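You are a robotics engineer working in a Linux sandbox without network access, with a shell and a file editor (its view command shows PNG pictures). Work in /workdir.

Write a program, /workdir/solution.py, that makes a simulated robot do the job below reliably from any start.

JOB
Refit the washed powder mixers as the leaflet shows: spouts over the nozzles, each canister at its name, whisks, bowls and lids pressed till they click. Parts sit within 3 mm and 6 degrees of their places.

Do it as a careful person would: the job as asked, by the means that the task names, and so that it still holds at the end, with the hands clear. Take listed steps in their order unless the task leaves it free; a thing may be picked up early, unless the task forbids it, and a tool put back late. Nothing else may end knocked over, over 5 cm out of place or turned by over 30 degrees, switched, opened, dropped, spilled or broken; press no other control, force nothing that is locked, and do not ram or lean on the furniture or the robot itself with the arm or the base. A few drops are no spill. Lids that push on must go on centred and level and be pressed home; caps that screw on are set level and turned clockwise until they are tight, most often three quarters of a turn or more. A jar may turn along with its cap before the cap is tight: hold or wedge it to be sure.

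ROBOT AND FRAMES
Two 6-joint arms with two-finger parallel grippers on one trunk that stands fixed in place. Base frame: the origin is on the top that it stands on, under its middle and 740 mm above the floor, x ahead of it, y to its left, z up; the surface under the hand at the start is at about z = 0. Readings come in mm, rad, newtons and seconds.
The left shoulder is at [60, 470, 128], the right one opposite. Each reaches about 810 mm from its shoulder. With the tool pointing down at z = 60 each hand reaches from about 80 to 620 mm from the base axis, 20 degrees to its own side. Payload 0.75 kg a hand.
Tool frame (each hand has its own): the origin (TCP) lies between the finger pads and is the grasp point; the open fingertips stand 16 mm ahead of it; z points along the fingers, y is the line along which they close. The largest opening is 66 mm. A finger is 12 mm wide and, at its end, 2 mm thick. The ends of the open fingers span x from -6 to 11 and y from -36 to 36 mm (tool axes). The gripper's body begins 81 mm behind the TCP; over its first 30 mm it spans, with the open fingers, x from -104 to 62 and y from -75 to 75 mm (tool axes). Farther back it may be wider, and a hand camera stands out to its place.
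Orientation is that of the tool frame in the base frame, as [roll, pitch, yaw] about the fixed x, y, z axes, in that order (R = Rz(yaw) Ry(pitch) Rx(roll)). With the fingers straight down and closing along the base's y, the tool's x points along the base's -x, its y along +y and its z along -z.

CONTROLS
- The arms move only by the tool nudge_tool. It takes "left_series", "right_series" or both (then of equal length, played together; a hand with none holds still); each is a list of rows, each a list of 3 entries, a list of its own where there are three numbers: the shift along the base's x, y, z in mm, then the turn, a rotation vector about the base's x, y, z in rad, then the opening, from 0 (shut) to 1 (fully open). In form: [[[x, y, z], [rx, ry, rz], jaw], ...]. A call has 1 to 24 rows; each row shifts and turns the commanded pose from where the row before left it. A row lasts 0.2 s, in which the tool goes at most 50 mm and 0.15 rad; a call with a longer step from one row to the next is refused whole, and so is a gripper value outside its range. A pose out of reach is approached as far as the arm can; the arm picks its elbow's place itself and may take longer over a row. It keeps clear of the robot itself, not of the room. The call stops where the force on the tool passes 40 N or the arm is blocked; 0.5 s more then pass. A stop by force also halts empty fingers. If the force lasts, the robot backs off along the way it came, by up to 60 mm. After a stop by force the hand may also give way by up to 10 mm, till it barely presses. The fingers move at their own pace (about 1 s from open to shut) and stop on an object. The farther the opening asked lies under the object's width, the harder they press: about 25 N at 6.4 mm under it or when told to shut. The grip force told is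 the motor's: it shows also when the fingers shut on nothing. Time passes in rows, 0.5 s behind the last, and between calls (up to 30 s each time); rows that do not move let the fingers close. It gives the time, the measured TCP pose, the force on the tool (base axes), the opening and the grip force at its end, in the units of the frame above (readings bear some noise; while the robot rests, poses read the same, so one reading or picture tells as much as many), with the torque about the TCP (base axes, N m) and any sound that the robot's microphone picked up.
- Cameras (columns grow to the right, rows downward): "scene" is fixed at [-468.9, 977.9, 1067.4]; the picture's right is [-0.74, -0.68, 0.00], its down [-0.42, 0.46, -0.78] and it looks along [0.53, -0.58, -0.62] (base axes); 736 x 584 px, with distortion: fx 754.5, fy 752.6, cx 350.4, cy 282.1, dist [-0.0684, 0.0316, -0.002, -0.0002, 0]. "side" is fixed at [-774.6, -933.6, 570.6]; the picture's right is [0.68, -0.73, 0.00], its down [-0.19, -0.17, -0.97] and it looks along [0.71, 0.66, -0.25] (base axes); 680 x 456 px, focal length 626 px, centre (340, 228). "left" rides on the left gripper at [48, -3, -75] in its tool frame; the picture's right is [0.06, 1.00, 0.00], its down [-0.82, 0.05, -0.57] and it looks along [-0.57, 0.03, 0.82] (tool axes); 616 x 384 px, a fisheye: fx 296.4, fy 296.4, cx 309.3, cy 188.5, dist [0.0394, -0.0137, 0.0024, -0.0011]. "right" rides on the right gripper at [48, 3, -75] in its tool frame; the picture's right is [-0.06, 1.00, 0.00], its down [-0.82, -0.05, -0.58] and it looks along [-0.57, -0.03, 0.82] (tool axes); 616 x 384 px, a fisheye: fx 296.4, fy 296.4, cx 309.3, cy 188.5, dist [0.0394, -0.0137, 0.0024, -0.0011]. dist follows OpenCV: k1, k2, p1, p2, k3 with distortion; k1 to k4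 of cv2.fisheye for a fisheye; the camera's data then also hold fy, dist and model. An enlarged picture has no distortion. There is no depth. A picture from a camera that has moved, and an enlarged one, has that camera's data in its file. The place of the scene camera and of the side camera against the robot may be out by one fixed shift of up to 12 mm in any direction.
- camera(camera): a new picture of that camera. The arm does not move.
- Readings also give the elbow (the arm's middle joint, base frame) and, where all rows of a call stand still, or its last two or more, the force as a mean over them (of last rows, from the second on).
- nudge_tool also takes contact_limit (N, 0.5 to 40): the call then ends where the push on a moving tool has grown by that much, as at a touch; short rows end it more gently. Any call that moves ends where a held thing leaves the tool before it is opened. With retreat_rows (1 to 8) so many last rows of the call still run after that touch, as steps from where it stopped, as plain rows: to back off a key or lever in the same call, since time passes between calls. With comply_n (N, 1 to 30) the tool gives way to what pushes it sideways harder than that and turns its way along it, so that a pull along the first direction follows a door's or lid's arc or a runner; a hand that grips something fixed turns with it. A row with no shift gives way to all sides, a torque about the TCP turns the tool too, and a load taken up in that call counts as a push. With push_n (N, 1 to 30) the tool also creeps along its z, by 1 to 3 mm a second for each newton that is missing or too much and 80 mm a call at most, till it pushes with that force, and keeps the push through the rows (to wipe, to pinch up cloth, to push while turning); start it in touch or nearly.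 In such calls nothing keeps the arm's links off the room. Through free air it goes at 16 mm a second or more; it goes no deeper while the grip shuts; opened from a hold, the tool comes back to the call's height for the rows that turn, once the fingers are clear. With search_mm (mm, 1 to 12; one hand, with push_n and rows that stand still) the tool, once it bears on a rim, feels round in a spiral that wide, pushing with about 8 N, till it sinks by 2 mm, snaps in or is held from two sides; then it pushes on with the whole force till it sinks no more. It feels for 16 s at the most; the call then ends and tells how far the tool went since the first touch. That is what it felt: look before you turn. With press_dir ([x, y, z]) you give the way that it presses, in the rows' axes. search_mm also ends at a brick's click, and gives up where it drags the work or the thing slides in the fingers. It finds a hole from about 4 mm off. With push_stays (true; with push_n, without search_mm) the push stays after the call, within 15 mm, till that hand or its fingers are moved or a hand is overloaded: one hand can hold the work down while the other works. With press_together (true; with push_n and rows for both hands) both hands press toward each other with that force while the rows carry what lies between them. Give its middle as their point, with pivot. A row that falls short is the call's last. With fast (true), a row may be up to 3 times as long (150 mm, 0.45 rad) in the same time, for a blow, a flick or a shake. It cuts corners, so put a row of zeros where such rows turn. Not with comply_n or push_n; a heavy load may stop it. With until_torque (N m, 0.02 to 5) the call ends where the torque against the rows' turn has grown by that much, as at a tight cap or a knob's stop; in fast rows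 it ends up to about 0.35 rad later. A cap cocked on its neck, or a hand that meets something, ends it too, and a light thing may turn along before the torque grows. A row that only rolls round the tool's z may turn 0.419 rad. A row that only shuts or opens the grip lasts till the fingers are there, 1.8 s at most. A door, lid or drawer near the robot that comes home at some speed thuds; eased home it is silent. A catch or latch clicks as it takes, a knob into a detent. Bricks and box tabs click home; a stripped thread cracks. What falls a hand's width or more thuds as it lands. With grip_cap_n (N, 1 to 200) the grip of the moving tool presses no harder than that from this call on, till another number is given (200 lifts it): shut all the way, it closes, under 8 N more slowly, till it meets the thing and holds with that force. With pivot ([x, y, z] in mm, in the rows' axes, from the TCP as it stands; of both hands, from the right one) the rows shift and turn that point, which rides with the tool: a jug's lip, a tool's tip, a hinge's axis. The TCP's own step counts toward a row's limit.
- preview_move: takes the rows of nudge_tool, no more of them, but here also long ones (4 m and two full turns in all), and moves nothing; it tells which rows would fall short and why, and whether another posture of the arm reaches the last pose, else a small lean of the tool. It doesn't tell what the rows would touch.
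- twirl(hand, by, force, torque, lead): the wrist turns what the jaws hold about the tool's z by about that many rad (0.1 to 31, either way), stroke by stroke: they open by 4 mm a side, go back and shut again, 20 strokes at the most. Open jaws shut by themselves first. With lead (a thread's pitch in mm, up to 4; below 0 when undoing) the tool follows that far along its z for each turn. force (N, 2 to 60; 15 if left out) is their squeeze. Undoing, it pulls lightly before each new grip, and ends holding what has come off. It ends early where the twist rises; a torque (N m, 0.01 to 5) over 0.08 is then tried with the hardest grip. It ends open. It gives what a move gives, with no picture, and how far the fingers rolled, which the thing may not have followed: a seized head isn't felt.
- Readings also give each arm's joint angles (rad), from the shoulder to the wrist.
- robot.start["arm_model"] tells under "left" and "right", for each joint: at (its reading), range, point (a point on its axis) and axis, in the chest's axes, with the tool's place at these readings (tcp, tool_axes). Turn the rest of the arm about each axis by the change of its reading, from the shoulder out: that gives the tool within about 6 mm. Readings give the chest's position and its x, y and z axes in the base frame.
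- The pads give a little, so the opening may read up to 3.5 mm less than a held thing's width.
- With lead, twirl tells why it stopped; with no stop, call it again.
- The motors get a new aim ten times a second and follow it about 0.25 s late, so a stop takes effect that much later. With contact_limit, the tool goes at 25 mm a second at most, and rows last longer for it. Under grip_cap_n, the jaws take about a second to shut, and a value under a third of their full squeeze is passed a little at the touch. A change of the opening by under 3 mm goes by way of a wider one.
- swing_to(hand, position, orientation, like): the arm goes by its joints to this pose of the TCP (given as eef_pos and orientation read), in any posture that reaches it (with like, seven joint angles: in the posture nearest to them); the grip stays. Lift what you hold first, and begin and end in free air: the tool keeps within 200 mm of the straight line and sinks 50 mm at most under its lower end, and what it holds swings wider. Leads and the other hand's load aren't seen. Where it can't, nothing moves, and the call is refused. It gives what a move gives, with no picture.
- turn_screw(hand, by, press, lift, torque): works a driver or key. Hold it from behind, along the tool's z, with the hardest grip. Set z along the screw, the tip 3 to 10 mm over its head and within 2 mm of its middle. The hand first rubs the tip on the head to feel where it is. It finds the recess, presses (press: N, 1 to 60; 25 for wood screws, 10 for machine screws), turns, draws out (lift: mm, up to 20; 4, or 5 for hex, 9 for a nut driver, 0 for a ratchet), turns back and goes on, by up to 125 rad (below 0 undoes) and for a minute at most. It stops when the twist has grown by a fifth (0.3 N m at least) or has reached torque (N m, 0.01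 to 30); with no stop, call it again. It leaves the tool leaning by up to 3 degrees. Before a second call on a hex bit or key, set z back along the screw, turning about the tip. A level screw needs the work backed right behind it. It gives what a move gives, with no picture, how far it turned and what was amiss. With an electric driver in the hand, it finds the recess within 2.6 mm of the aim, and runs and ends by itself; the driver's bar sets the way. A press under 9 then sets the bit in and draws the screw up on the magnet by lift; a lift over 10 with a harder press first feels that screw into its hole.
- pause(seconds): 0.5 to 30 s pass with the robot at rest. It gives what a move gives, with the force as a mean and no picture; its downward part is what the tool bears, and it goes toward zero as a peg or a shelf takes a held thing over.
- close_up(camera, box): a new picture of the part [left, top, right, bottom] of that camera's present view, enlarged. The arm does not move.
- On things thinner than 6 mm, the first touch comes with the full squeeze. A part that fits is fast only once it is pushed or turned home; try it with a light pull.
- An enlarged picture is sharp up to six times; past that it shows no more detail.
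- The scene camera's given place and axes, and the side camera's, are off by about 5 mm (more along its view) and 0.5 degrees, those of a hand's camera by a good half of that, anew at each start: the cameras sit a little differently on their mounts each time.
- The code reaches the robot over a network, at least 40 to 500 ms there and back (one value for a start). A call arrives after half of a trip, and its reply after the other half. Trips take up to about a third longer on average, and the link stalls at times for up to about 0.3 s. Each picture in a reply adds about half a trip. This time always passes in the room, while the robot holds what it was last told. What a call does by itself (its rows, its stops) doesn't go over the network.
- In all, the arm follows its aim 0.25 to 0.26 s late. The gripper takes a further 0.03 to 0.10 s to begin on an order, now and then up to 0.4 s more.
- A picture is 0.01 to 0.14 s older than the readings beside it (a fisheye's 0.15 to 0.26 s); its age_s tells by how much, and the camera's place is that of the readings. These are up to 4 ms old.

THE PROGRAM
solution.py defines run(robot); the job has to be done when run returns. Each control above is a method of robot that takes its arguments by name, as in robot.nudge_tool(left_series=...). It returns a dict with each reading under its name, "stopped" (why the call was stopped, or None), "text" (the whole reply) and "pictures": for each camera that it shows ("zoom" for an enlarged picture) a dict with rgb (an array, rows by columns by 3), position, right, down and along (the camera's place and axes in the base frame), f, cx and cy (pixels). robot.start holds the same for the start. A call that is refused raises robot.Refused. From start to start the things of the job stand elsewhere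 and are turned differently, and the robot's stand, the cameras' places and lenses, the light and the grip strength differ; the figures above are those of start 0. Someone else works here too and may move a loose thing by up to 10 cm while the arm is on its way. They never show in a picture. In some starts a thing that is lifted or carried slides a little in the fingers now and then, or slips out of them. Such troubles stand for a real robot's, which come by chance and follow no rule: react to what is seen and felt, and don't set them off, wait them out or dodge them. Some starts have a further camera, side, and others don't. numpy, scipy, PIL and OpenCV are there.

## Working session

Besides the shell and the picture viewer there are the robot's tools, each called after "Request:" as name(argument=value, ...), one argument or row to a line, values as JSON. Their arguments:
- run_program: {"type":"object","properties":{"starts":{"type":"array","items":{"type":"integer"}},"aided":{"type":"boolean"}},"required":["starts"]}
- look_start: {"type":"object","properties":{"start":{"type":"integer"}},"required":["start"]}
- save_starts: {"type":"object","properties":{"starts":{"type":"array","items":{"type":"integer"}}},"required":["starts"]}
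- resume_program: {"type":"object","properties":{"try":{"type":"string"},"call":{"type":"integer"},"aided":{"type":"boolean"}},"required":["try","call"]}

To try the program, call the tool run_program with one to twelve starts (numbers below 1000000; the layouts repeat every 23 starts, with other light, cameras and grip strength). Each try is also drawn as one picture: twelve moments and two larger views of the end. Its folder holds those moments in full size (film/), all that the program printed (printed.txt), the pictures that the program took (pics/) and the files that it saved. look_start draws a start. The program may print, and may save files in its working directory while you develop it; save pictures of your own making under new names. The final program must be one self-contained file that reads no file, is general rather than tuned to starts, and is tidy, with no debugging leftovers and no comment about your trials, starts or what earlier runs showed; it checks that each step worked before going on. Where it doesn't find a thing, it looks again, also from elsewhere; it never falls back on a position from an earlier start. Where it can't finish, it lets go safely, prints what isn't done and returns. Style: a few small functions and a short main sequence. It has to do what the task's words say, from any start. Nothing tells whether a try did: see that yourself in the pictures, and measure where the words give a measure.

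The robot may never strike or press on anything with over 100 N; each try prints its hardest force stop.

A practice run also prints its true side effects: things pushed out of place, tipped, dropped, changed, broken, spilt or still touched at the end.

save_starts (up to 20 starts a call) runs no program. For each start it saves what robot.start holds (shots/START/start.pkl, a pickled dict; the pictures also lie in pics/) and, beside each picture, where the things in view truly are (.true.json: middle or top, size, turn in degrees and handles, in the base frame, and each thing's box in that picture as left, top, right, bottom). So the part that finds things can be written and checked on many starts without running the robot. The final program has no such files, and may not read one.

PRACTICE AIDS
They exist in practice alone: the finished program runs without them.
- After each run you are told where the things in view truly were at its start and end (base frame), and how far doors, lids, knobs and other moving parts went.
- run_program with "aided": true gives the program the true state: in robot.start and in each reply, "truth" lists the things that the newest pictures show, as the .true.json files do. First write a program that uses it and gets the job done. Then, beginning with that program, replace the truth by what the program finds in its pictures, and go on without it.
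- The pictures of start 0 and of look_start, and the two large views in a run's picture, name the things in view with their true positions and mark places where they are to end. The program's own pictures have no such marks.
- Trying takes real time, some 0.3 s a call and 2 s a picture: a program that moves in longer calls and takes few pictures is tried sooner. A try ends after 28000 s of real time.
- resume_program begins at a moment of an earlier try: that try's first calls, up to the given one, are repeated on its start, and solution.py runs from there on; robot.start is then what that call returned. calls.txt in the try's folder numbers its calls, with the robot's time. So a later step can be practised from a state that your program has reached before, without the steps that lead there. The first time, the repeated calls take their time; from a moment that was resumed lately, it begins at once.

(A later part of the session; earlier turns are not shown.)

View /workdir/pics/a.png

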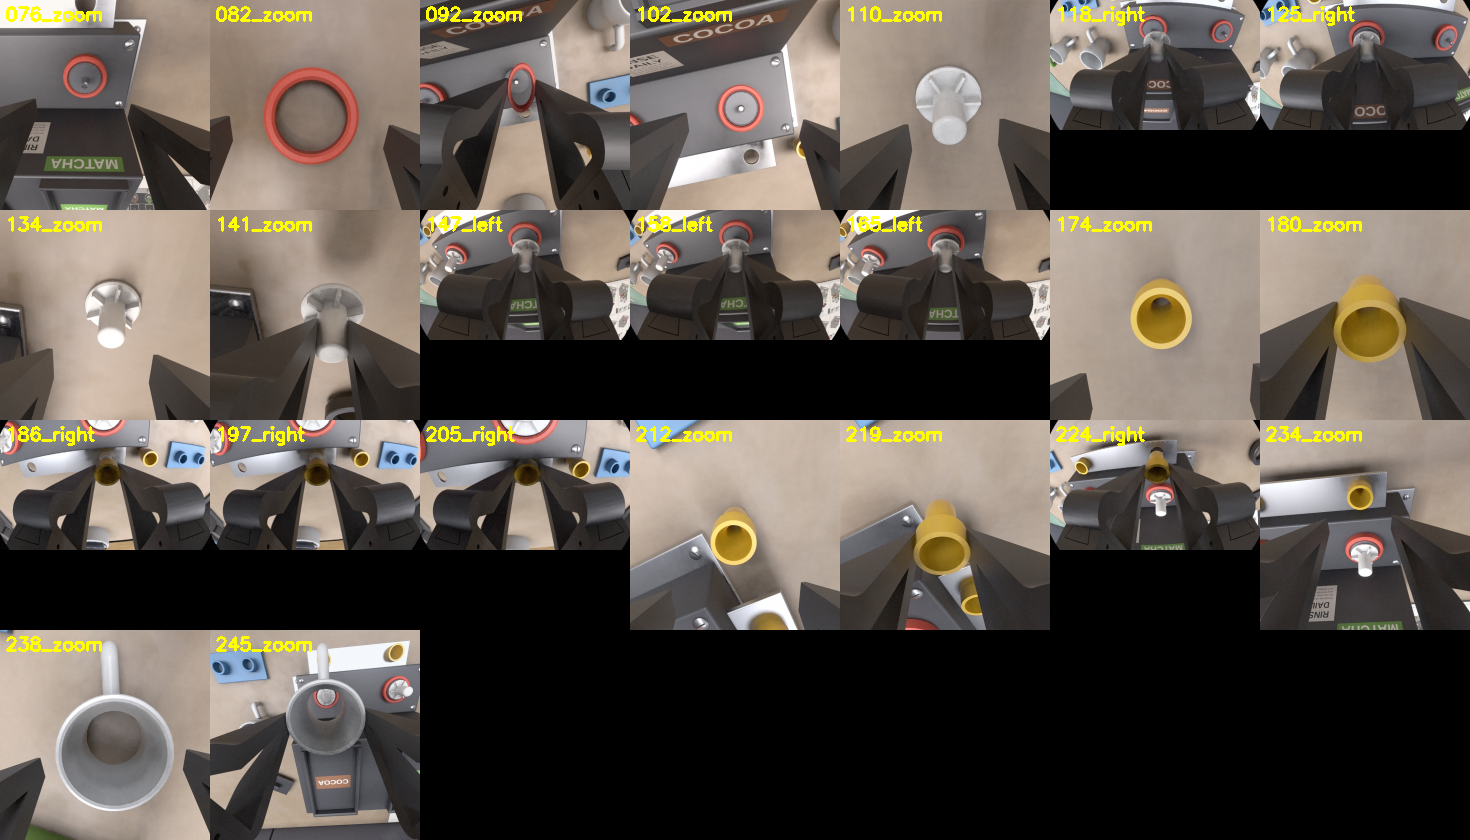

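Request:
run_program(
  starts=[212,213,214,215,216,217,218,219,220,221,222,640001],
)

```text
start 212: the program ran to its end; ended at 1132 s after 481 calls; force stops 0; side effects: none; picture: runs/044_start212/film.png
truly, at the start (base frame, mm): bowl seal middle [318.0, 231.0, 5.0], turned 41.0 degrees; drink nozzle middle [198.0, -115.0, 17.0], turned -137.0 degrees; steam trap middle [408.0, 214.0, 10.0], turned -113.0 degrees; matcha canister middle [362.0, -488.0, 50.0], turned -164.0 degrees; bowl seal middle [495.0, 343.0, 5.0], turned -144.0 degrees; drink nozzle middle [66.0, -88.0, 17.0], turned -29.0 degrees; steam trap middle [579.0, -44.0, 10.0], turned 169.0 degrees; cocoa canister middle [448.0, 465.0, 50.0], turned 113.0 degrees; whisk wheel middle [192.0, 68.0, 13.0], turned 3.0 degrees; mixer bowl middle [369.0, -192.0, 31.0], turned -76.0 degrees; canister lid middle [583.0, -154.0, 14.0], turned -170.0 degrees; whisk wheel middle [186.0, 135.0, 13.0], turned 142.0 degrees; mixer bowl middle [357.0, -303.0, 31.0], turned -72.0 degrees; canister lid middle [510.0, 146.0, 14.0], turned -160.0 degrees; nozzle stand middle [255.0, -215.0, 11.0], turned -90.0 degrees; mixer leaflet middle [686.0, 328.0, 133.0], turned -91.0 degrees
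truly, at the end (base frame, mm): bowl seal middle [315.0, -55.0, 60.0], turned -124.0 degrees; drink nozzle middle [263.0, -55.0, 31.0], turned -32.0 degrees; steam trap middle [315.0, 55.0, 119.0], turned -88.0 degrees; matcha canister middle [391.0, 56.0, 190.0], turned -90.0 degrees; bowl seal middle [315.0, 55.0, 60.0], turned -123.0 degrees; drink nozzle middle [262.0, 55.0, 31.0], turned -117.0 degrees; steam trap middle [315.0, -54.0, 119.0], turned 116.0 degrees; cocoa canister middle [390.0, -55.0, 190.0], turned -90.0 degrees; whisk wheel middle [316.0, -55.0, 79.0], turned -74.0 degrees; mixer bowl middle [301.0, 55.0, 86.0], turned -90.0 degrees; canister lid middle [416.0, -55.0, 247.0], turned 90.0 degrees; whisk wheel middle [315.0, 55.0, 78.0], turned 48.0 degrees; mixer bowl middle [301.0, -55.0, 86.0], turned -90.0 degrees; canister lid middle [418.0, 56.0, 247.0], turned -90.0 degrees; nozzle stand middle [255.0, -215.0, 11.0], turned -90.0 degrees
Trying again: the whisk is not where it was
Trying again: the hand does not get to its place

start 213: the program ran to its end; ended at 1015 s after 459 calls; force stops 0; side effects: none; picture: runs/044_start213/film.png
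truly, at the start (base frame, mm): bowl seal middle [217.0, 39.0, 5.0], turned 93.0 degrees; drink nozzle middle [120.0, -138.0, 17.0], turned -43.0 degrees; steam trap middle [548.0, 103.0, 10.0], turned -172.0 degrees; matcha canister middle [351.0, -394.0, 50.0], turned -96.0 degrees; bowl seal middle [284.0, 232.0, 5.0], turned -94.0 degrees; drink nozzle middle [107.0, -182.0, 17.0], turned -7.0 degrees; steam trap middle [507.0, 379.0, 10.0], turned 107.0 degrees; cocoa canister middle [237.0, 495.0, 50.0], turned 3.0 degrees; whisk wheel middle [359.0, 260.0, 13.0], turned 108.0 degrees; mixer bowl middle [355.0, -140.0, 31.0], turned 104.0 degrees; canister lid middle [552.0, -37.0, 14.0], turned -15.0 degrees; whisk wheel middle [188.0, 104.0, 13.0], turned -99.0 degrees; mixer bowl middle [327.0, -270.0, 31.0], turned -83.0 degrees; canister lid middle [373.0, 380.0, 14.0], turned -91.0 degrees; nozzle stand middle [255.0, -165.0, 11.0], turned -90.0 degrees
truly, at the end (base frame, mm): bowl seal middle [315.0, -5.0, 60.0], turned 91.0 degrees; drink nozzle middle [263.0, 106.0, 31.0], turned 35.0 degrees; steam trap middle [315.0, -6.0, 119.0], turned -157.0 degrees; matcha canister middle [390.0, 106.0, 190.0], turned -90.0 degrees; bowl seal middle [315.0, 105.0, 60.0], turned -49.0 degrees; drink nozzle middle [264.0, -5.0, 31.0], turned 89.0 degrees; steam trap middle [315.0, 105.0, 119.0], turned 111.0 degrees; cocoa canister middle [390.0, -4.0, 190.0], turned -90.0 degrees; whisk wheel middle [315.0, 105.0, 79.0], turned 134.0 degrees; mixer bowl middle [301.0, 105.0, 86.0], turned -90.0 degrees; canister lid middle [416.0, -5.0, 247.0], turned -90.0 degrees; whisk wheel middle [316.0, -5.0, 79.0], turned 176.0 degrees; mixer bowl middle [301.0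, -5.0, 86.0], turned -90.0 degrees; canister lid middle [416.0, 106.0, 247.0], turned 90.0 degrees; mixer leaflet middle [680.0, 410.0, 133.0], turned -92.0 degrees

start 214: the program ran to its end; ended at 1134 s after 494 calls; force stops 0; side effects: none; picture: runs/044_start214/film.png
truly, at the start (base frame, mm): bowl seal middle [126.0, 87.0, 5.0], turned -163.0 degrees; drink nozzle middle [117.0, -87.0, 25.0], turned 17.0 degrees; steam trap middle [158.0, 192.0, 10.0], turned 92.0 degrees; matcha canister middle [367.0, -354.0, 50.0], turned -89.0 degrees; bowl seal middle [362.0, 226.0, 5.0], turned 129.0 degrees; drink nozzle middle [111.0, -214.0, 17.0], turned -95.0 degrees; steam trap middle [253.0, 225.0, 10.0], turned 45.0 degrees; cocoa canister middle [421.0, 425.0, 50.0], turned 123.0 degrees; whisk wheel middle [535.0, 18.0, 13.0], turned 159.0 degrees; mixer bowl middle [262.0, -132.0, 31.0], turned -94.0 degrees; canister lid middle [546.0, -111.0, 14.0], turned 142.0 degrees; whisk wheel middle [218.0, 435.0, 13.0], turned 109.0 degrees; mixer bowl middle [333.0, -241.0, 31.0], turned -112.0 degrees; canister lid middle [474.0, 194.0, 14.0], turned -171.0 degrees; nozzle stand middle [111.0, -86.0, 11.0], turned -59.0 degrees
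truly, at the end (base frame, mm): bowl seal middle [265.0, -4.0, 60.0], turned -140.0 degrees; drink nozzle middle [212.0, -4.0, 31.0], turned 101.0 degrees; steam trap middle [265.0, -5.0, 119.0], turned 9.0 degrees; matcha canister middle [340.0, 106.0, 190.0], turned -90.0 degrees; bowl seal middle [265.0, 105.0, 60.0], turned -65.0 degrees; drink nozzle middle [213.0, 104.0, 31.0], turned 143.0 degrees; steam trap middle [265.0, 105.0, 119.0], turned 36.0 degrees; cocoa canister middle [340.0, -5.0, 190.0], turned -90.0 degrees; whisk wheel middle [265.0, -5.0, 78.0], turned -86.0 degrees; mixer bowl middle [251.0, 105.0, 86.0], turned -89.0 degrees; canister lid middle [366.0, -5.0, 247.0], turned 90.0 degrees; whisk wheel middle [265.0, 105.0, 78.0], turned -29.0 degrees; mixer bowl middle [251.0, -5.0, 86.0], turned -90.0 degrees; canister lid middle [366.0, 106.0, 247.0], turned -90.0 degrees; mixer leaflet middle [638.0, 414.0, 133.0], turned -90.0 degrees
Trying again: the seal is not where it was
Trying again: the hand does not get to its place

start 215: the program ran to its end; ended at 1104 s after 493 calls; force stops 0; side effects: none; picture: runs/044_start215/film.png
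truly, at the start (base frame, mm): bowl seal middle [335.0, 375.0, 5.0], turned 35.0 degrees; drink nozzle middle [201.0, -85.0, 17.0], turned -171.0 degrees; steam trap middle [204.0, 79.0, 10.0], turned -175.0 degrees; matcha canister middle [394.0, -412.0, 50.0], turned 74.0 degrees; bowl seal middle [579.0, 66.0, 5.0], turned -177.0 degrees; drink nozzle middle [124.0, -209.0, 17.0], turned -148.0 degrees; steam trap middle [465.0, 383.0, 10.0], turned 3.0 degrees; cocoa canister middle [333.0, 455.0, 50.0], turned -92.0 degrees; whisk wheel middle [295.0, 165.0, 13.0], turned -164.0 degrees; mixer bowl middle [359.0, -174.0, 31.0], turned 179.0 degrees; canister lid middle [590.0, -43.0, 14.0], turned 34.0 degrees; whisk wheel middle [362.0, 228.0, 13.0], turned 137.0 degrees; mixer bowl middle [403.0, -302.0, 31.0], turned -96.0 degrees; canister lid middle [505.0, 239.0, 14.0], turned -1.0 degrees; nozzle stand middle [255.0, -215.0, 11.0], turned -90.0 degrees
truly, at the end (base frame, mm): bowl seal middle [315.0, 55.0, 60.0], turned -33.0 degrees; drink nozzle middle [263.0, 55.0, 31.0], turned -89.0 degrees; steam trap middle [315.0, -54.0, 119.0], turned -173.0 degrees; matcha canister middle [390.0, 55.0, 190.0], turned -90.0 degrees; bowl seal middle [315.0, -55.0, 60.0], turned 24.0 degrees; drink nozzle middle [264.0, -54.0, 31.0], turned -41.0 degrees; steam trap middle [314.0, 55.0, 119.0], turned -6.0 degrees; cocoa canister middle [390.0, -54.0, 190.0], turned -90.0 degrees; whisk wheel middle [316.0, -55.0, 79.0], turned -152.0 degrees; mixer bowl middle [301.0, 55.0, 86.0], turned -90.0 degrees; canister lid middle [416.0, -54.0, 247.0], turned -90.0 degrees; whisk wheel middle [316.0, 55.0, 79.0], turned 170.0 degrees; mixer bowl middle [301.0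, -55.0, 86.0], turned -89.0 degrees; canister lid middle [416.0, 55.0, 247.0], turned 91.0 degrees; nozzle stand middle [255.0, -215.0, 11.0], turned -90.0 degrees

start 216: the program ran to its end; ended at 1021 s after 452 calls; force stops 0; side effects: none; picture: runs/044_start216/film.png
truly, at the start (base frame, mm): bowl seal middle [144.0, 3.0, 5.0], turned -54.0 degrees; drink nozzle middle [186.0, -130.0, 25.0], turned 134.0 degrees; steam trap middle [622.0, -28.0, 10.0], turned -144.0 degrees; matcha canister middle [276.0, -463.0, 50.0], turned 96.0 degrees; bowl seal middle [224.0, 75.0, 5.0], turned -152.0 degrees; drink nozzle middle [216.0, -312.0, 17.0], turned 43.0 degrees; steam trap middle [353.0, 200.0, 10.0], turned -35.0 degrees; cocoa canister middle [377.0, 387.0, 50.0], turned -108.0 degrees; whisk wheel middle [228.0, -54.0, 13.0], turned 77.0 degrees; mixer bowl middle [350.0, -190.0, 31.0], turned -84.0 degrees; canister lid middle [529.0, -262.0, 14.0], turned -100.0 degrees; whisk wheel middle [220.0, 322.0, 13.0], turned 122.0 degrees; mixer bowl middle [319.0, -287.0, 31.0], turned -78.0 degrees; canister lid middle [514.0, 217.0, 14.0], turned 8.0 degrees; mixer leaflet middle [679.0, 331.0, 133.0], turned -87.0 degrees; nozzle stand middle [165.0, -166.0, 11.0], turned -85.0 degrees
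truly, at the end (base frame, mm): bowl seal middle [315.0, -55.0, 60.0], turned -147.0 degrees; drink nozzle middle [263.0, 55.0, 31.0], turned 71.0 degrees; steam trap middle [315.0, -56.0, 119.0], turned 118.0 degrees; matcha canister middle [391.0, 55.0, 190.0], turned -90.0 degrees; bowl seal middle [315.0, 55.0, 60.0], turned -105.0 degrees; drink nozzle middle [264.0, -54.0, 31.0], turned 155.0 degrees; steam trap middle [314.0, 55.0, 119.0], turned -25.0 degrees; cocoa canister middle [390.0, -55.0, 190.0], turned -90.0 degrees; whisk wheel middle [315.0, -55.0, 78.0], turned 59.0 degrees; mixer bowl middle [301.0, 55.0, 86.0], turned -90.0 degrees; canister lid middle [416.0, -55.0, 247.0], turned -90.0 degrees; whisk wheel middle [316.0, 55.0, 79.0], turned 133.0 degrees; mixer bowl middle [301.0, -55.0, 86.0], turned -90.0 degrees; canister lid middle [417.0, 55.0, 247.0], turned 91.0 degrees
Trying again: the nozzle is not where it was

start 217: the program ran to its end; ended at 1047 s after 407 calls; force stops 0; side effects: none; picture: runs/044_start217/film.png
truly, at the start (base frame, mm): bowl seal middle [113.0, -6.0, 5.0], turned -138.0 degrees; drink nozzle middle [195.0, -176.0, 17.0], turned 46.0 degrees; steam trap middle [190.0, 374.0, 10.0], turned 71.0 degrees; matcha canister middle [309.0, -500.0, 50.0], turned 62.0 degrees; bowl seal middle [360.0, 157.0, 5.0], turned 90.0 degrees; drink nozzle middle [248.0, -246.0, 17.0], turned -139.0 degrees; steam trap middle [440.0, 248.0, 10.0], turned -87.0 degrees; cocoa canister middle [187.0, 245.0, 50.0], turned -58.0 degrees; whisk wheel middle [124.0, -132.0, 13.0], turned 52.0 degrees; mixer bowl middle [338.0, -239.0, 31.0], turned -90.0 degrees; canister lid middle [589.0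, -166.0, 14.0], turned -77.0 degrees; whisk wheel middle [488.0, 341.0, 13.0], turned -8.0 degrees; mixer bowl middle [337.0, -337.0, 31.0], turned -94.0 degrees; canister lid middle [466.0, 142.0, 14.0], turned -3.0 degrees; nozzle stand middle [205.0, -265.0, 11.0], turned -90.0 degrees; mixer leaflet middle [629.0, 295.0, 133.0], turned -90.0 degrees
truly, at the end (base frame, mm): bowl seal middle [265.0, -104.0, 60.0], turned 80.0 degrees; drink nozzle middle [214.0, 4.0, 31.0], turned 164.0 degrees; steam trap middle [265.0, 6.0, 119.0], turned 106.0 degrees; matcha canister middle [341.0, 5.0, 190.0], turned -90.0 degrees; bowl seal middle [265.0, 5.0, 60.0], turned 145.0 degrees; drink nozzle middle [213.0, -105.0, 31.0], turned 10.0 degrees; steam trap middle [265.0, -105.0, 119.0], turned -172.0 degrees; cocoa canister middle [341.0, -105.0, 190.0], turned -90.0 degrees; whisk wheel middle [265.0, -105.0, 78.0], turned -29.0 degrees; mixer bowl middle [251.0, 5.0, 86.0], turned -90.0 degrees; canister lid middle [367.0, -105.0, 247.0], turned -90.0 degrees; whisk wheel middle [265.0, 5.0, 79.0], turned 10.0 degrees; mixer bowl middle [251.0, -105.0, 86.0], turned -90.0 degrees; canister lid middle [368.0, 5.0, 247.0], turned -90.0 degrees; nozzle stand middle [205.0, -265.0, 11.0], turned -90.0 degrees; mixer leaflet middle [629.0, 295.0, 133.0], turned -90.0 degrees

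start 218: the program ran to its end; ended at 1104 s after 475 calls; force stops 0; side effects: none; picture: runs/044_start218/film.png
truly, at the start (base frame, mm): bowl seal middle [194.0, 10.0, 5.0], turned -2.0 degrees; drink nozzle middle [142.0, -196.0, 17.0], turned -90.0 degrees; steam trap middle [330.0, 203.0, 10.0], turned 112.0 degrees; matcha canister middle [294.0, -445.0, 50.0], turned -145.0 degrees; bowl seal middle [179.0, 84.0, 5.0], turned 106.0 degrees; drink nozzle middle [267.0, -265.0, 25.0], turned -17.0 degrees; steam trap middle [503.0, 372.0, 10.0], turned 177.0 degrees; cocoa canister middle [306.0, 426.0, 50.0], turned -23.0 degrees; whisk wheel middle [169.0, -85.0, 13.0], turned 9.0 degrees; mixer bowl middle [375.0, -157.0, 31.0], turned -157.0 degrees; canister lid middle [609.0, -144.0, 14.0], turned 89.0 degrees; whisk wheel middle [419.0, 322.0, 13.0], turned -137.0 degrees; mixer bowl middle [388.0, -296.0, 31.0], turned -115.0 degrees; canister lid middle [501.0, 214.0, 14.0], turned -6.0 degrees; nozzle stand middle [264.0, -216.0, 11.0], turned -83.0 degrees; mixer leaflet middle [682.0, 328.0, 133.0], turned -90.0 degrees
truly, at the end (base frame, mm): bowl seal middle [315.0, -55.0, 60.0], turned -43.0 degrees; drink nozzle middle [262.0, 55.0, 31.0], turned -156.0 degrees; steam trap middle [315.0, -55.0, 119.0], turned 118.0 degrees; matcha canister middle [391.0, 56.0, 190.0], turned -90.0 degrees; bowl seal middle [315.0, 55.0, 60.0], turned -170.0 degrees; drink nozzle middle [263.0, -55.0, 31.0], turned 120.0 degrees; steam trap middle [316.0, 56.0, 119.0], turned 177.0 degrees; cocoa canister middle [390.0, -56.0, 190.0], turned -90.0 degrees; whisk wheel middle [315.0, -55.0, 78.0], turned -75.0 degrees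; mixer bowl middle [301.0, 55.0, 86.0], turned -91.0 degrees; canister lid middle [416.0, -56.0, 247.0], turned 90.0 degrees; whisk wheel middle [315.0, 55.0, 78.0], turned -115.0 degrees; mixer bowl middle [301.0, -55.0, 86.0], turned -91.0 degrees; canister lid middle [418.0, 56.0, 247.0], turned 90.0 degrees; nozzle stand middle [264.0, -216.0, 11.0], turned -83.0 degrees
Trying again: the hand does not get to its place

start 219: the program ran to its end; ended at 1152 s after 492 calls; force stops 0; side effects: none; picture: runs/044_start219/film.png
truly, at the start (base frame, mm): bowl seal middle [229.0, 73.0, 5.0], turned -113.0 degrees; drink nozzle middle [203.0, -83.0, 17.0], turned -169.0 degrees; steam trap middle [199.0, -13.0, 10.0], turned 31.0 degrees; matcha canister middle [282.0, -362.0, 50.0], turned 125.0 degrees; bowl seal middle [118.0, 234.0, 5.0], turned 49.0 degrees; drink nozzle middle [125.0, -163.0, 17.0], turned 165.0 degrees; steam trap middle [212.0, 436.0, 10.0], turned -172.0 degrees; cocoa canister middle [362.0, 497.0, 50.0], turned 113.0 degrees; whisk wheel middle [158.0, 142.0, 13.0], turned 147.0 degrees; mixer bowl middle [408.0, -131.0, 31.0], turned -54.0 degrees; canister lid middle [544.0, -232.0, 14.0], turned -161.0 degrees; whisk wheel middle [440.0, 217.0, 13.0], turned 157.0 degrees; mixer bowl middle [365.0, -233.0, 31.0], turned -84.0 degrees; canister lid middle [519.0, 293.0, 14.0], turned 6.0 degrees; nozzle stand middle [255.0, -165.0, 11.0], turned -90.0 degrees
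truly, at the end (base frame, mm): bowl seal middle [315.0, -5.0, 60.0], turned -57.0 degrees; drink nozzle middle [263.0, 105.0, 31.0], turned -92.0 degrees; steam trap middle [315.0, -6.0, 119.0], turned 19.0 degrees; matcha canister middle [390.0, 105.0, 190.0], turned -90.0 degrees; bowl seal middle [315.0, 105.0, 60.0], turned 124.0 degrees; drink nozzle middle [262.0, -5.0, 31.0], turned -90.0 degrees; steam trap middle [315.0, 104.0, 119.0], turned -155.0 degrees; cocoa canister middle [390.0, -4.0, 190.0], turned -90.0 degrees; whisk wheel middle [316.0, -5.0, 79.0], turned -138.0 degrees; mixer bowl middle [301.0, 105.0, 86.0], turned -90.0 degrees; canister lid middle [417.0, -4.0, 247.0], turned 90.0 degrees; whisk wheel middle [315.0, 105.0, 78.0], turned -54.0 degrees; mixer bowl middle [301.0, -5.0, 86.0], turned -90.0 degrees; canister lid middle [416.0, 105.0, 247.0], turned 91.0 degrees; mixer leaflet middle [683.0, 412.0, 133.0], turned -90.0 degrees
Trying again: the seal is not where it was

start 220: the program ran to its end; ended at 1094 s after 468 calls; force stops 0; side effects: none; picture: runs/044_start220/film.png
truly, at the start (base frame, mm): bowl seal middle [118.0, -143.0, 5.0], turned 119.0 degrees; drink nozzle middle [244.0, -173.0, 25.0], turned 85.0 degrees; steam trap middle [202.0, 495.0, 10.0], turned 145.0 degrees; matcha canister middle [452.0, -311.0, 50.0], turned 0.0 degrees; bowl seal middle [121.0, 111.0, 5.0], turned 3.0 degrees; drink nozzle middle [219.0, -92.0, 17.0], turned 162.0 degrees; steam trap middle [262.0, 258.0, 10.0], turned -96.0 degrees; cocoa canister middle [297.0, 373.0, 50.0], turned 82.0 degrees; whisk wheel middle [185.0, 119.0, 13.0], turned 115.0 degrees; mixer bowl middle [342.0, -113.0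, 31.0], turned 65.0 degrees; canister lid middle [542.0, -50.0, 14.0], turned 92.0 degrees; whisk wheel middle [45.0, 334.0, 13.0], turned 108.0 degrees; mixer bowl middle [347.0, -214.0, 31.0], turned -100.0 degrees; canister lid middle [446.0, 309.0, 14.0], turned 13.0 degrees; nozzle stand middle [238.0, -178.0, 11.0], turned -87.0 degrees; mixer leaflet middle [627.0, 320.0, 133.0], turned -93.0 degrees
truly, at the end (base frame, mm): bowl seal middle [265.0, -4.0, 60.0], turned 45.0 degrees; drink nozzle middle [213.0, -5.0, 31.0], turned -151.0 degrees; steam trap middle [265.0, 105.0, 119.0], turned 128.0 degrees; matcha canister middle [340.0, 106.0, 190.0], turned -90.0 degrees; bowl seal middle [265.0, 105.0, 60.0], turned 64.0 degrees; drink nozzle middle [213.0, 106.0, 31.0], turned -120.0 degrees; steam trap middle [265.0, -4.0, 119.0], turned -88.0 degrees; cocoa canister middle [340.0, -6.0, 190.0], turned -90.0 degrees; whisk wheel middle [265.0, -5.0, 78.0], turned 142.0 degrees; mixer bowl middle [251.0, 106.0, 86.0], turned -92.0 degrees; canister lid middle [366.0, -6.0, 247.0], turned 89.0 degrees; whisk wheel middle [265.0, 105.0, 78.0], turned 78.0 degrees; mixer bowl middle [251.0, -5.0, 86.0], turned -90.0 degrees; canister lid middle [367.0, 106.0, 247.0], turned 90.0 degrees; mixer leaflet middle [627.0, 320.0, 133.0], turned -93.0 degrees; nozzle stand middle [238.0, -178.0, 11.0], turned -87.0 degrees

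start 221: the program ran to its end; ended at 1070 s after 436 calls; force stops 0; side effects: none; picture: runs/044_start221/film.png
truly, at the start (base frame, mm): bowl seal middle [277.0, 226.0, 5.0], turned -173.0 degrees; drink nozzle middle [162.0, -64.0, 17.0], turned 9.0 degrees; steam trap middle [469.0, 388.0, 10.0], turned -93.0 degrees; matcha canister middle [194.0, -380.0, 50.0], turned -19.0 degrees; bowl seal middle [216.0, 254.0, 5.0], turned -176.0 degrees; drink nozzle middle [183.0, -257.0, 17.0], turned 13.0 degrees; steam trap middle [351.0, 383.0, 10.0], turned -108.0 degrees; cocoa canister middle [253.0, 416.0, 50.0], turned 175.0 degrees; whisk wheel middle [470.0, 15.0, 13.0], turned 124.0 degrees; mixer bowl middle [330.0, -115.0, 31.0], turned 103.0 degrees; canister lid middle [496.0, -123.0, 14.0], turned 0.0 degrees; whisk wheel middle [38.0, 203.0, 13.0], turned -145.0 degrees; mixer bowl middle [344.0, -251.0, 31.0], turned -83.0 degrees; canister lid middle [431.0, 227.0, 14.0], turned 98.0 degrees; nozzle stand middle [205.0, -165.0, 11.0], turned -90.0 degrees
truly, at the end (base frame, mm): bowl seal middle [265.0, -5.0, 60.0], turned -145.0 degrees; drink nozzle middle [214.0, 105.0, 31.0], turned -94.0 degrees; steam trap middle [265.0, 104.0, 119.0], turned -80.0 degrees; matcha canister middle [340.0, 105.0, 190.0], turned -90.0 degrees; bowl seal middle [265.0, 105.0, 60.0], turned -126.0 degrees; drink nozzle middle [214.0, -5.0, 31.0], turned 128.0 degrees; steam trap middle [265.0, -6.0, 119.0], turned 117.0 degrees; cocoa canister middle [340.0, -5.0, 190.0], turned -90.0 degrees; whisk wheel middle [265.0, -5.0, 79.0], turned 103.0 degrees; mixer bowl middle [251.0, 105.0, 86.0], turned -89.0 degrees; canister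 lid middle [367.0, -5.0, 247.0], turned -90.0 degrees; whisk wheel middle [266.0, 105.0, 79.0], turned -46.0 degrees; mixer bowl middle [251.0, -5.0, 86.0], turned -90.0 degrees; canister lid middle [367.0, 106.0, 247.0], turned -90.0 degrees; mixer leaflet middle [631.0, 371.0, 133.0], turned -89.0 degrees

start 222: the program ran to its end; ended at 926 s after 413 calls; force stops 0; side effects: none; picture: runs/044_start222/film.png
truly, at the start (base frame, mm): bowl seal middle [371.0, 264.0, 5.0], turned 102.0 degrees; drink nozzle middle [181.0, -125.0, 17.0], turned 14.0 degrees; steam trap middle [516.0, -78.0, 10.0], turned 7.0 degrees; matcha canister middle [315.0, -469.0, 50.0], turned -112.0 degrees; bowl seal middle [134.0, 97.0, 5.0], turned 16.0 degrees; drink nozzle middle [152.0, -270.0, 17.0], turned -85.0 degrees; steam trap middle [265.0, 141.0, 10.0], turned 177.0 degrees; cocoa canister middle [198.0, 357.0, 50.0], turned 159.0 degrees; whisk wheel middle [470.0, 282.0, 13.0], turned -13.0 degrees; mixer bowl middle [298.0, -223.0, 31.0], turned 113.0 degrees; canister lid middle [473.0, -273.0, 14.0], turned 88.0 degrees; whisk wheel middle [457.0, 335.0, 13.0], turned 29.0 degrees; mixer bowl middle [303.0, -352.0, 31.0], turned -66.0 degrees; canister lid middle [422.0, 127.0, 14.0], turned 112.0 degrees; nozzle stand middle [205.0, -265.0, 11.0], turned -90.0 degrees; mixer leaflet middle [611.0, 245.0, 133.0], turned -91.0 degrees
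truly, at the end (base frame, mm): bowl seal middle [265.0, 5.0, 60.0], turned 146.0 degrees; drink nozzle middle [214.0, 5.0, 31.0], turned 162.0 degrees; steam trap middle [265.0, -106.0, 119.0], turned 6.0 degrees; matcha canister middle [341.0, 5.0, 190.0], turned -90.0 degrees; bowl seal middle [265.0, -105.0, 60.0], turned -64.0 degrees; drink nozzle middle [212.0, -105.0, 31.0], turned 33.0 degrees; steam trap middle [264.0, 5.0, 119.0], turned -174.0 degrees; cocoa canister middle [341.0, -105.0, 190.0], turned -90.0 degrees; whisk wheel middle [265.0, -105.0, 78.0], turned -128.0 degrees; mixer bowl middle [251.0, 5.0, 86.0], turned -90.0 degrees; canister lid middle [367.0, -105.0, 247.0], turned 90.0 degrees; whisk wheel middle [264.0, 5.0, 79.0], turned -119.0 degrees; mixer bowl middle [251.0, -105.0, 86.0], turned -90.0 degrees; canister lid middle [368.0, 5.0, 247.0], turned 91.0 degrees; nozzle stand middle [205.0, -265.0, 11.0], turned -90.0 degrees; mixer leaflet middle [611.0, 245.0, 133.0], turned -91.0 degrees

start 640001: the program ran to its end; ended at 1281 s after 506 calls; force stops 0; side effects: none; picture: runs/044_start640001/film.png
truly, at the start (base frame, mm): bowl seal middle [100.0, -110.0, 5.0], turned 89.0 degrees; drink nozzle middle [101.0, -108.0, 14.0], turned -14.0 degrees; steam trap middle [548.0, 5.0, 10.0], turned 177.0 degrees; matcha canister middle [326.0, -449.0, 50.0], turned 116.0 degrees; bowl seal middle [245.0, 328.0, 5.0], turned -108.0 degrees; drink nozzle middle [84.0, -221.0, 17.0], turned -133.0 degrees; steam trap middle [201.0, 130.0, 10.0], turned 133.0 degrees; cocoa canister middle [419.0, 393.0, 50.0], turned -117.0 degrees; whisk wheel middle [234.0, -64.0, 13.0], turned 120.0 degrees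; mixer bowl middle [364.0, -189.0, 31.0], turned 105.0 degrees; canister lid middle [554.0, -229.0, 14.0], turned -11.0 degrees; whisk wheel middle [265.0, 420.0, 13.0], turned -54.0 degrees; mixer bowl middle [371.0, -320.0, 31.0], turned -76.0 degrees; canister lid middle [443.0, 225.0, 14.0], turned 159.0 degrees; nozzle stand middle [255.0, -215.0, 11.0], turned -90.0 degrees; mixer leaflet middle [646.0, 287.0, 133.0], turned -90.0 degrees
truly, at the end (base frame, mm): bowl seal middle [315.0, -54.0, 60.0], turned 13.0 degrees; drink nozzle middle [263.0, 56.0, 31.0], turned -67.0 degrees; steam trap middle [315.0, -55.0, 119.0], turned -175.0 degrees; matcha canister middle [390.0, 56.0, 190.0], turned -90.0 degrees; bowl seal middle [315.0, 55.0, 60.0], turned 179.0 degrees; drink nozzle middle [263.0, -55.0, 31.0], turned -41.0 degrees; steam trap middle [316.0, 56.0, 119.0], turned 179.0 degrees; cocoa canister middle [390.0, -55.0, 190.0], turned -90.0 degrees; whisk wheel middle [315.0, -55.0, 78.0], turned 86.0 degrees; mixer bowl middle [301.0, 55.0, 86.0], turned -90.0 degrees; canister lid middle [416.0, -55.0, 247.0], turned -91.0 degrees; whisk wheel middle [315.0, 55.0, 78.0], turned 178.0 degrees; mixer bowl middle [301.0, -55.0, 86.0], turned -90.0 degrees; canister lid middle [416.0, 56.0, 247.0], turned -90.0 degrees; nozzle stand middle [255.0, -215.0, 11.0], turned -90.0 degrees; mixer leaflet middle [646.0, 287.0, 133.0], turned -90.0 degrees
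Trying again: the seal is not where it was
```

```bash
cd /workdir; cmp solution.py dev/final_v9.py && cmp solution.py runs/044_start640001/solution.py && echo same; grep -nE "open\(|pickle|np\.load|imread|imwrite|truth|DEV|TODO|\blog\(|time\.sleep" solution.py; grep -niE "trial|earlier run|start [0-9]|practice|debug" solution.py; grep -n "^import\|^from" solution.py; grep -c "print(" solution.py; for d in runs/043_* runs/044_*; do n=$(grep -c "left the tool" $d/printed.txt); m=$(grep -c "did not come up" $d/printed.txt); k=$(grep -c "Not done\|Giving up" $d/printed.txt); [ "$n$m$k" != 000 ] && echo $d slips $n failed_lifts $m notdone $k; done
```

```text
same
373:    gx, gy = (cv2.Sobel(np.log(cv2.GaussianBlur(view.tones, (0, 0), 1.0)), cv2.CV_32F, i, 1 - i, scale=0.25) for i in (1, 0))
1300:    tones = np.log(view.rgb + 6.0)
8:import contextlib
9:import functools
10:import itertools
12:import cv2
13:import numpy as np
14:from scipy.sparse.csgraph import dijkstra
15:from scipy.spatial.transform import Rotation
4
runs/043_start202 slips 1 failed_lifts 0 notdone 0
runs/043_start203 slips 1 failed_lifts 0 notdone 0
runs/043_start206 slips 1 failed_lifts 0 notdone 0
runs/043_start209 slips 0 failed_lifts 1 notdone 0
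runs/043_start210 slips 1 failed_lifts 1 notdone 0
```

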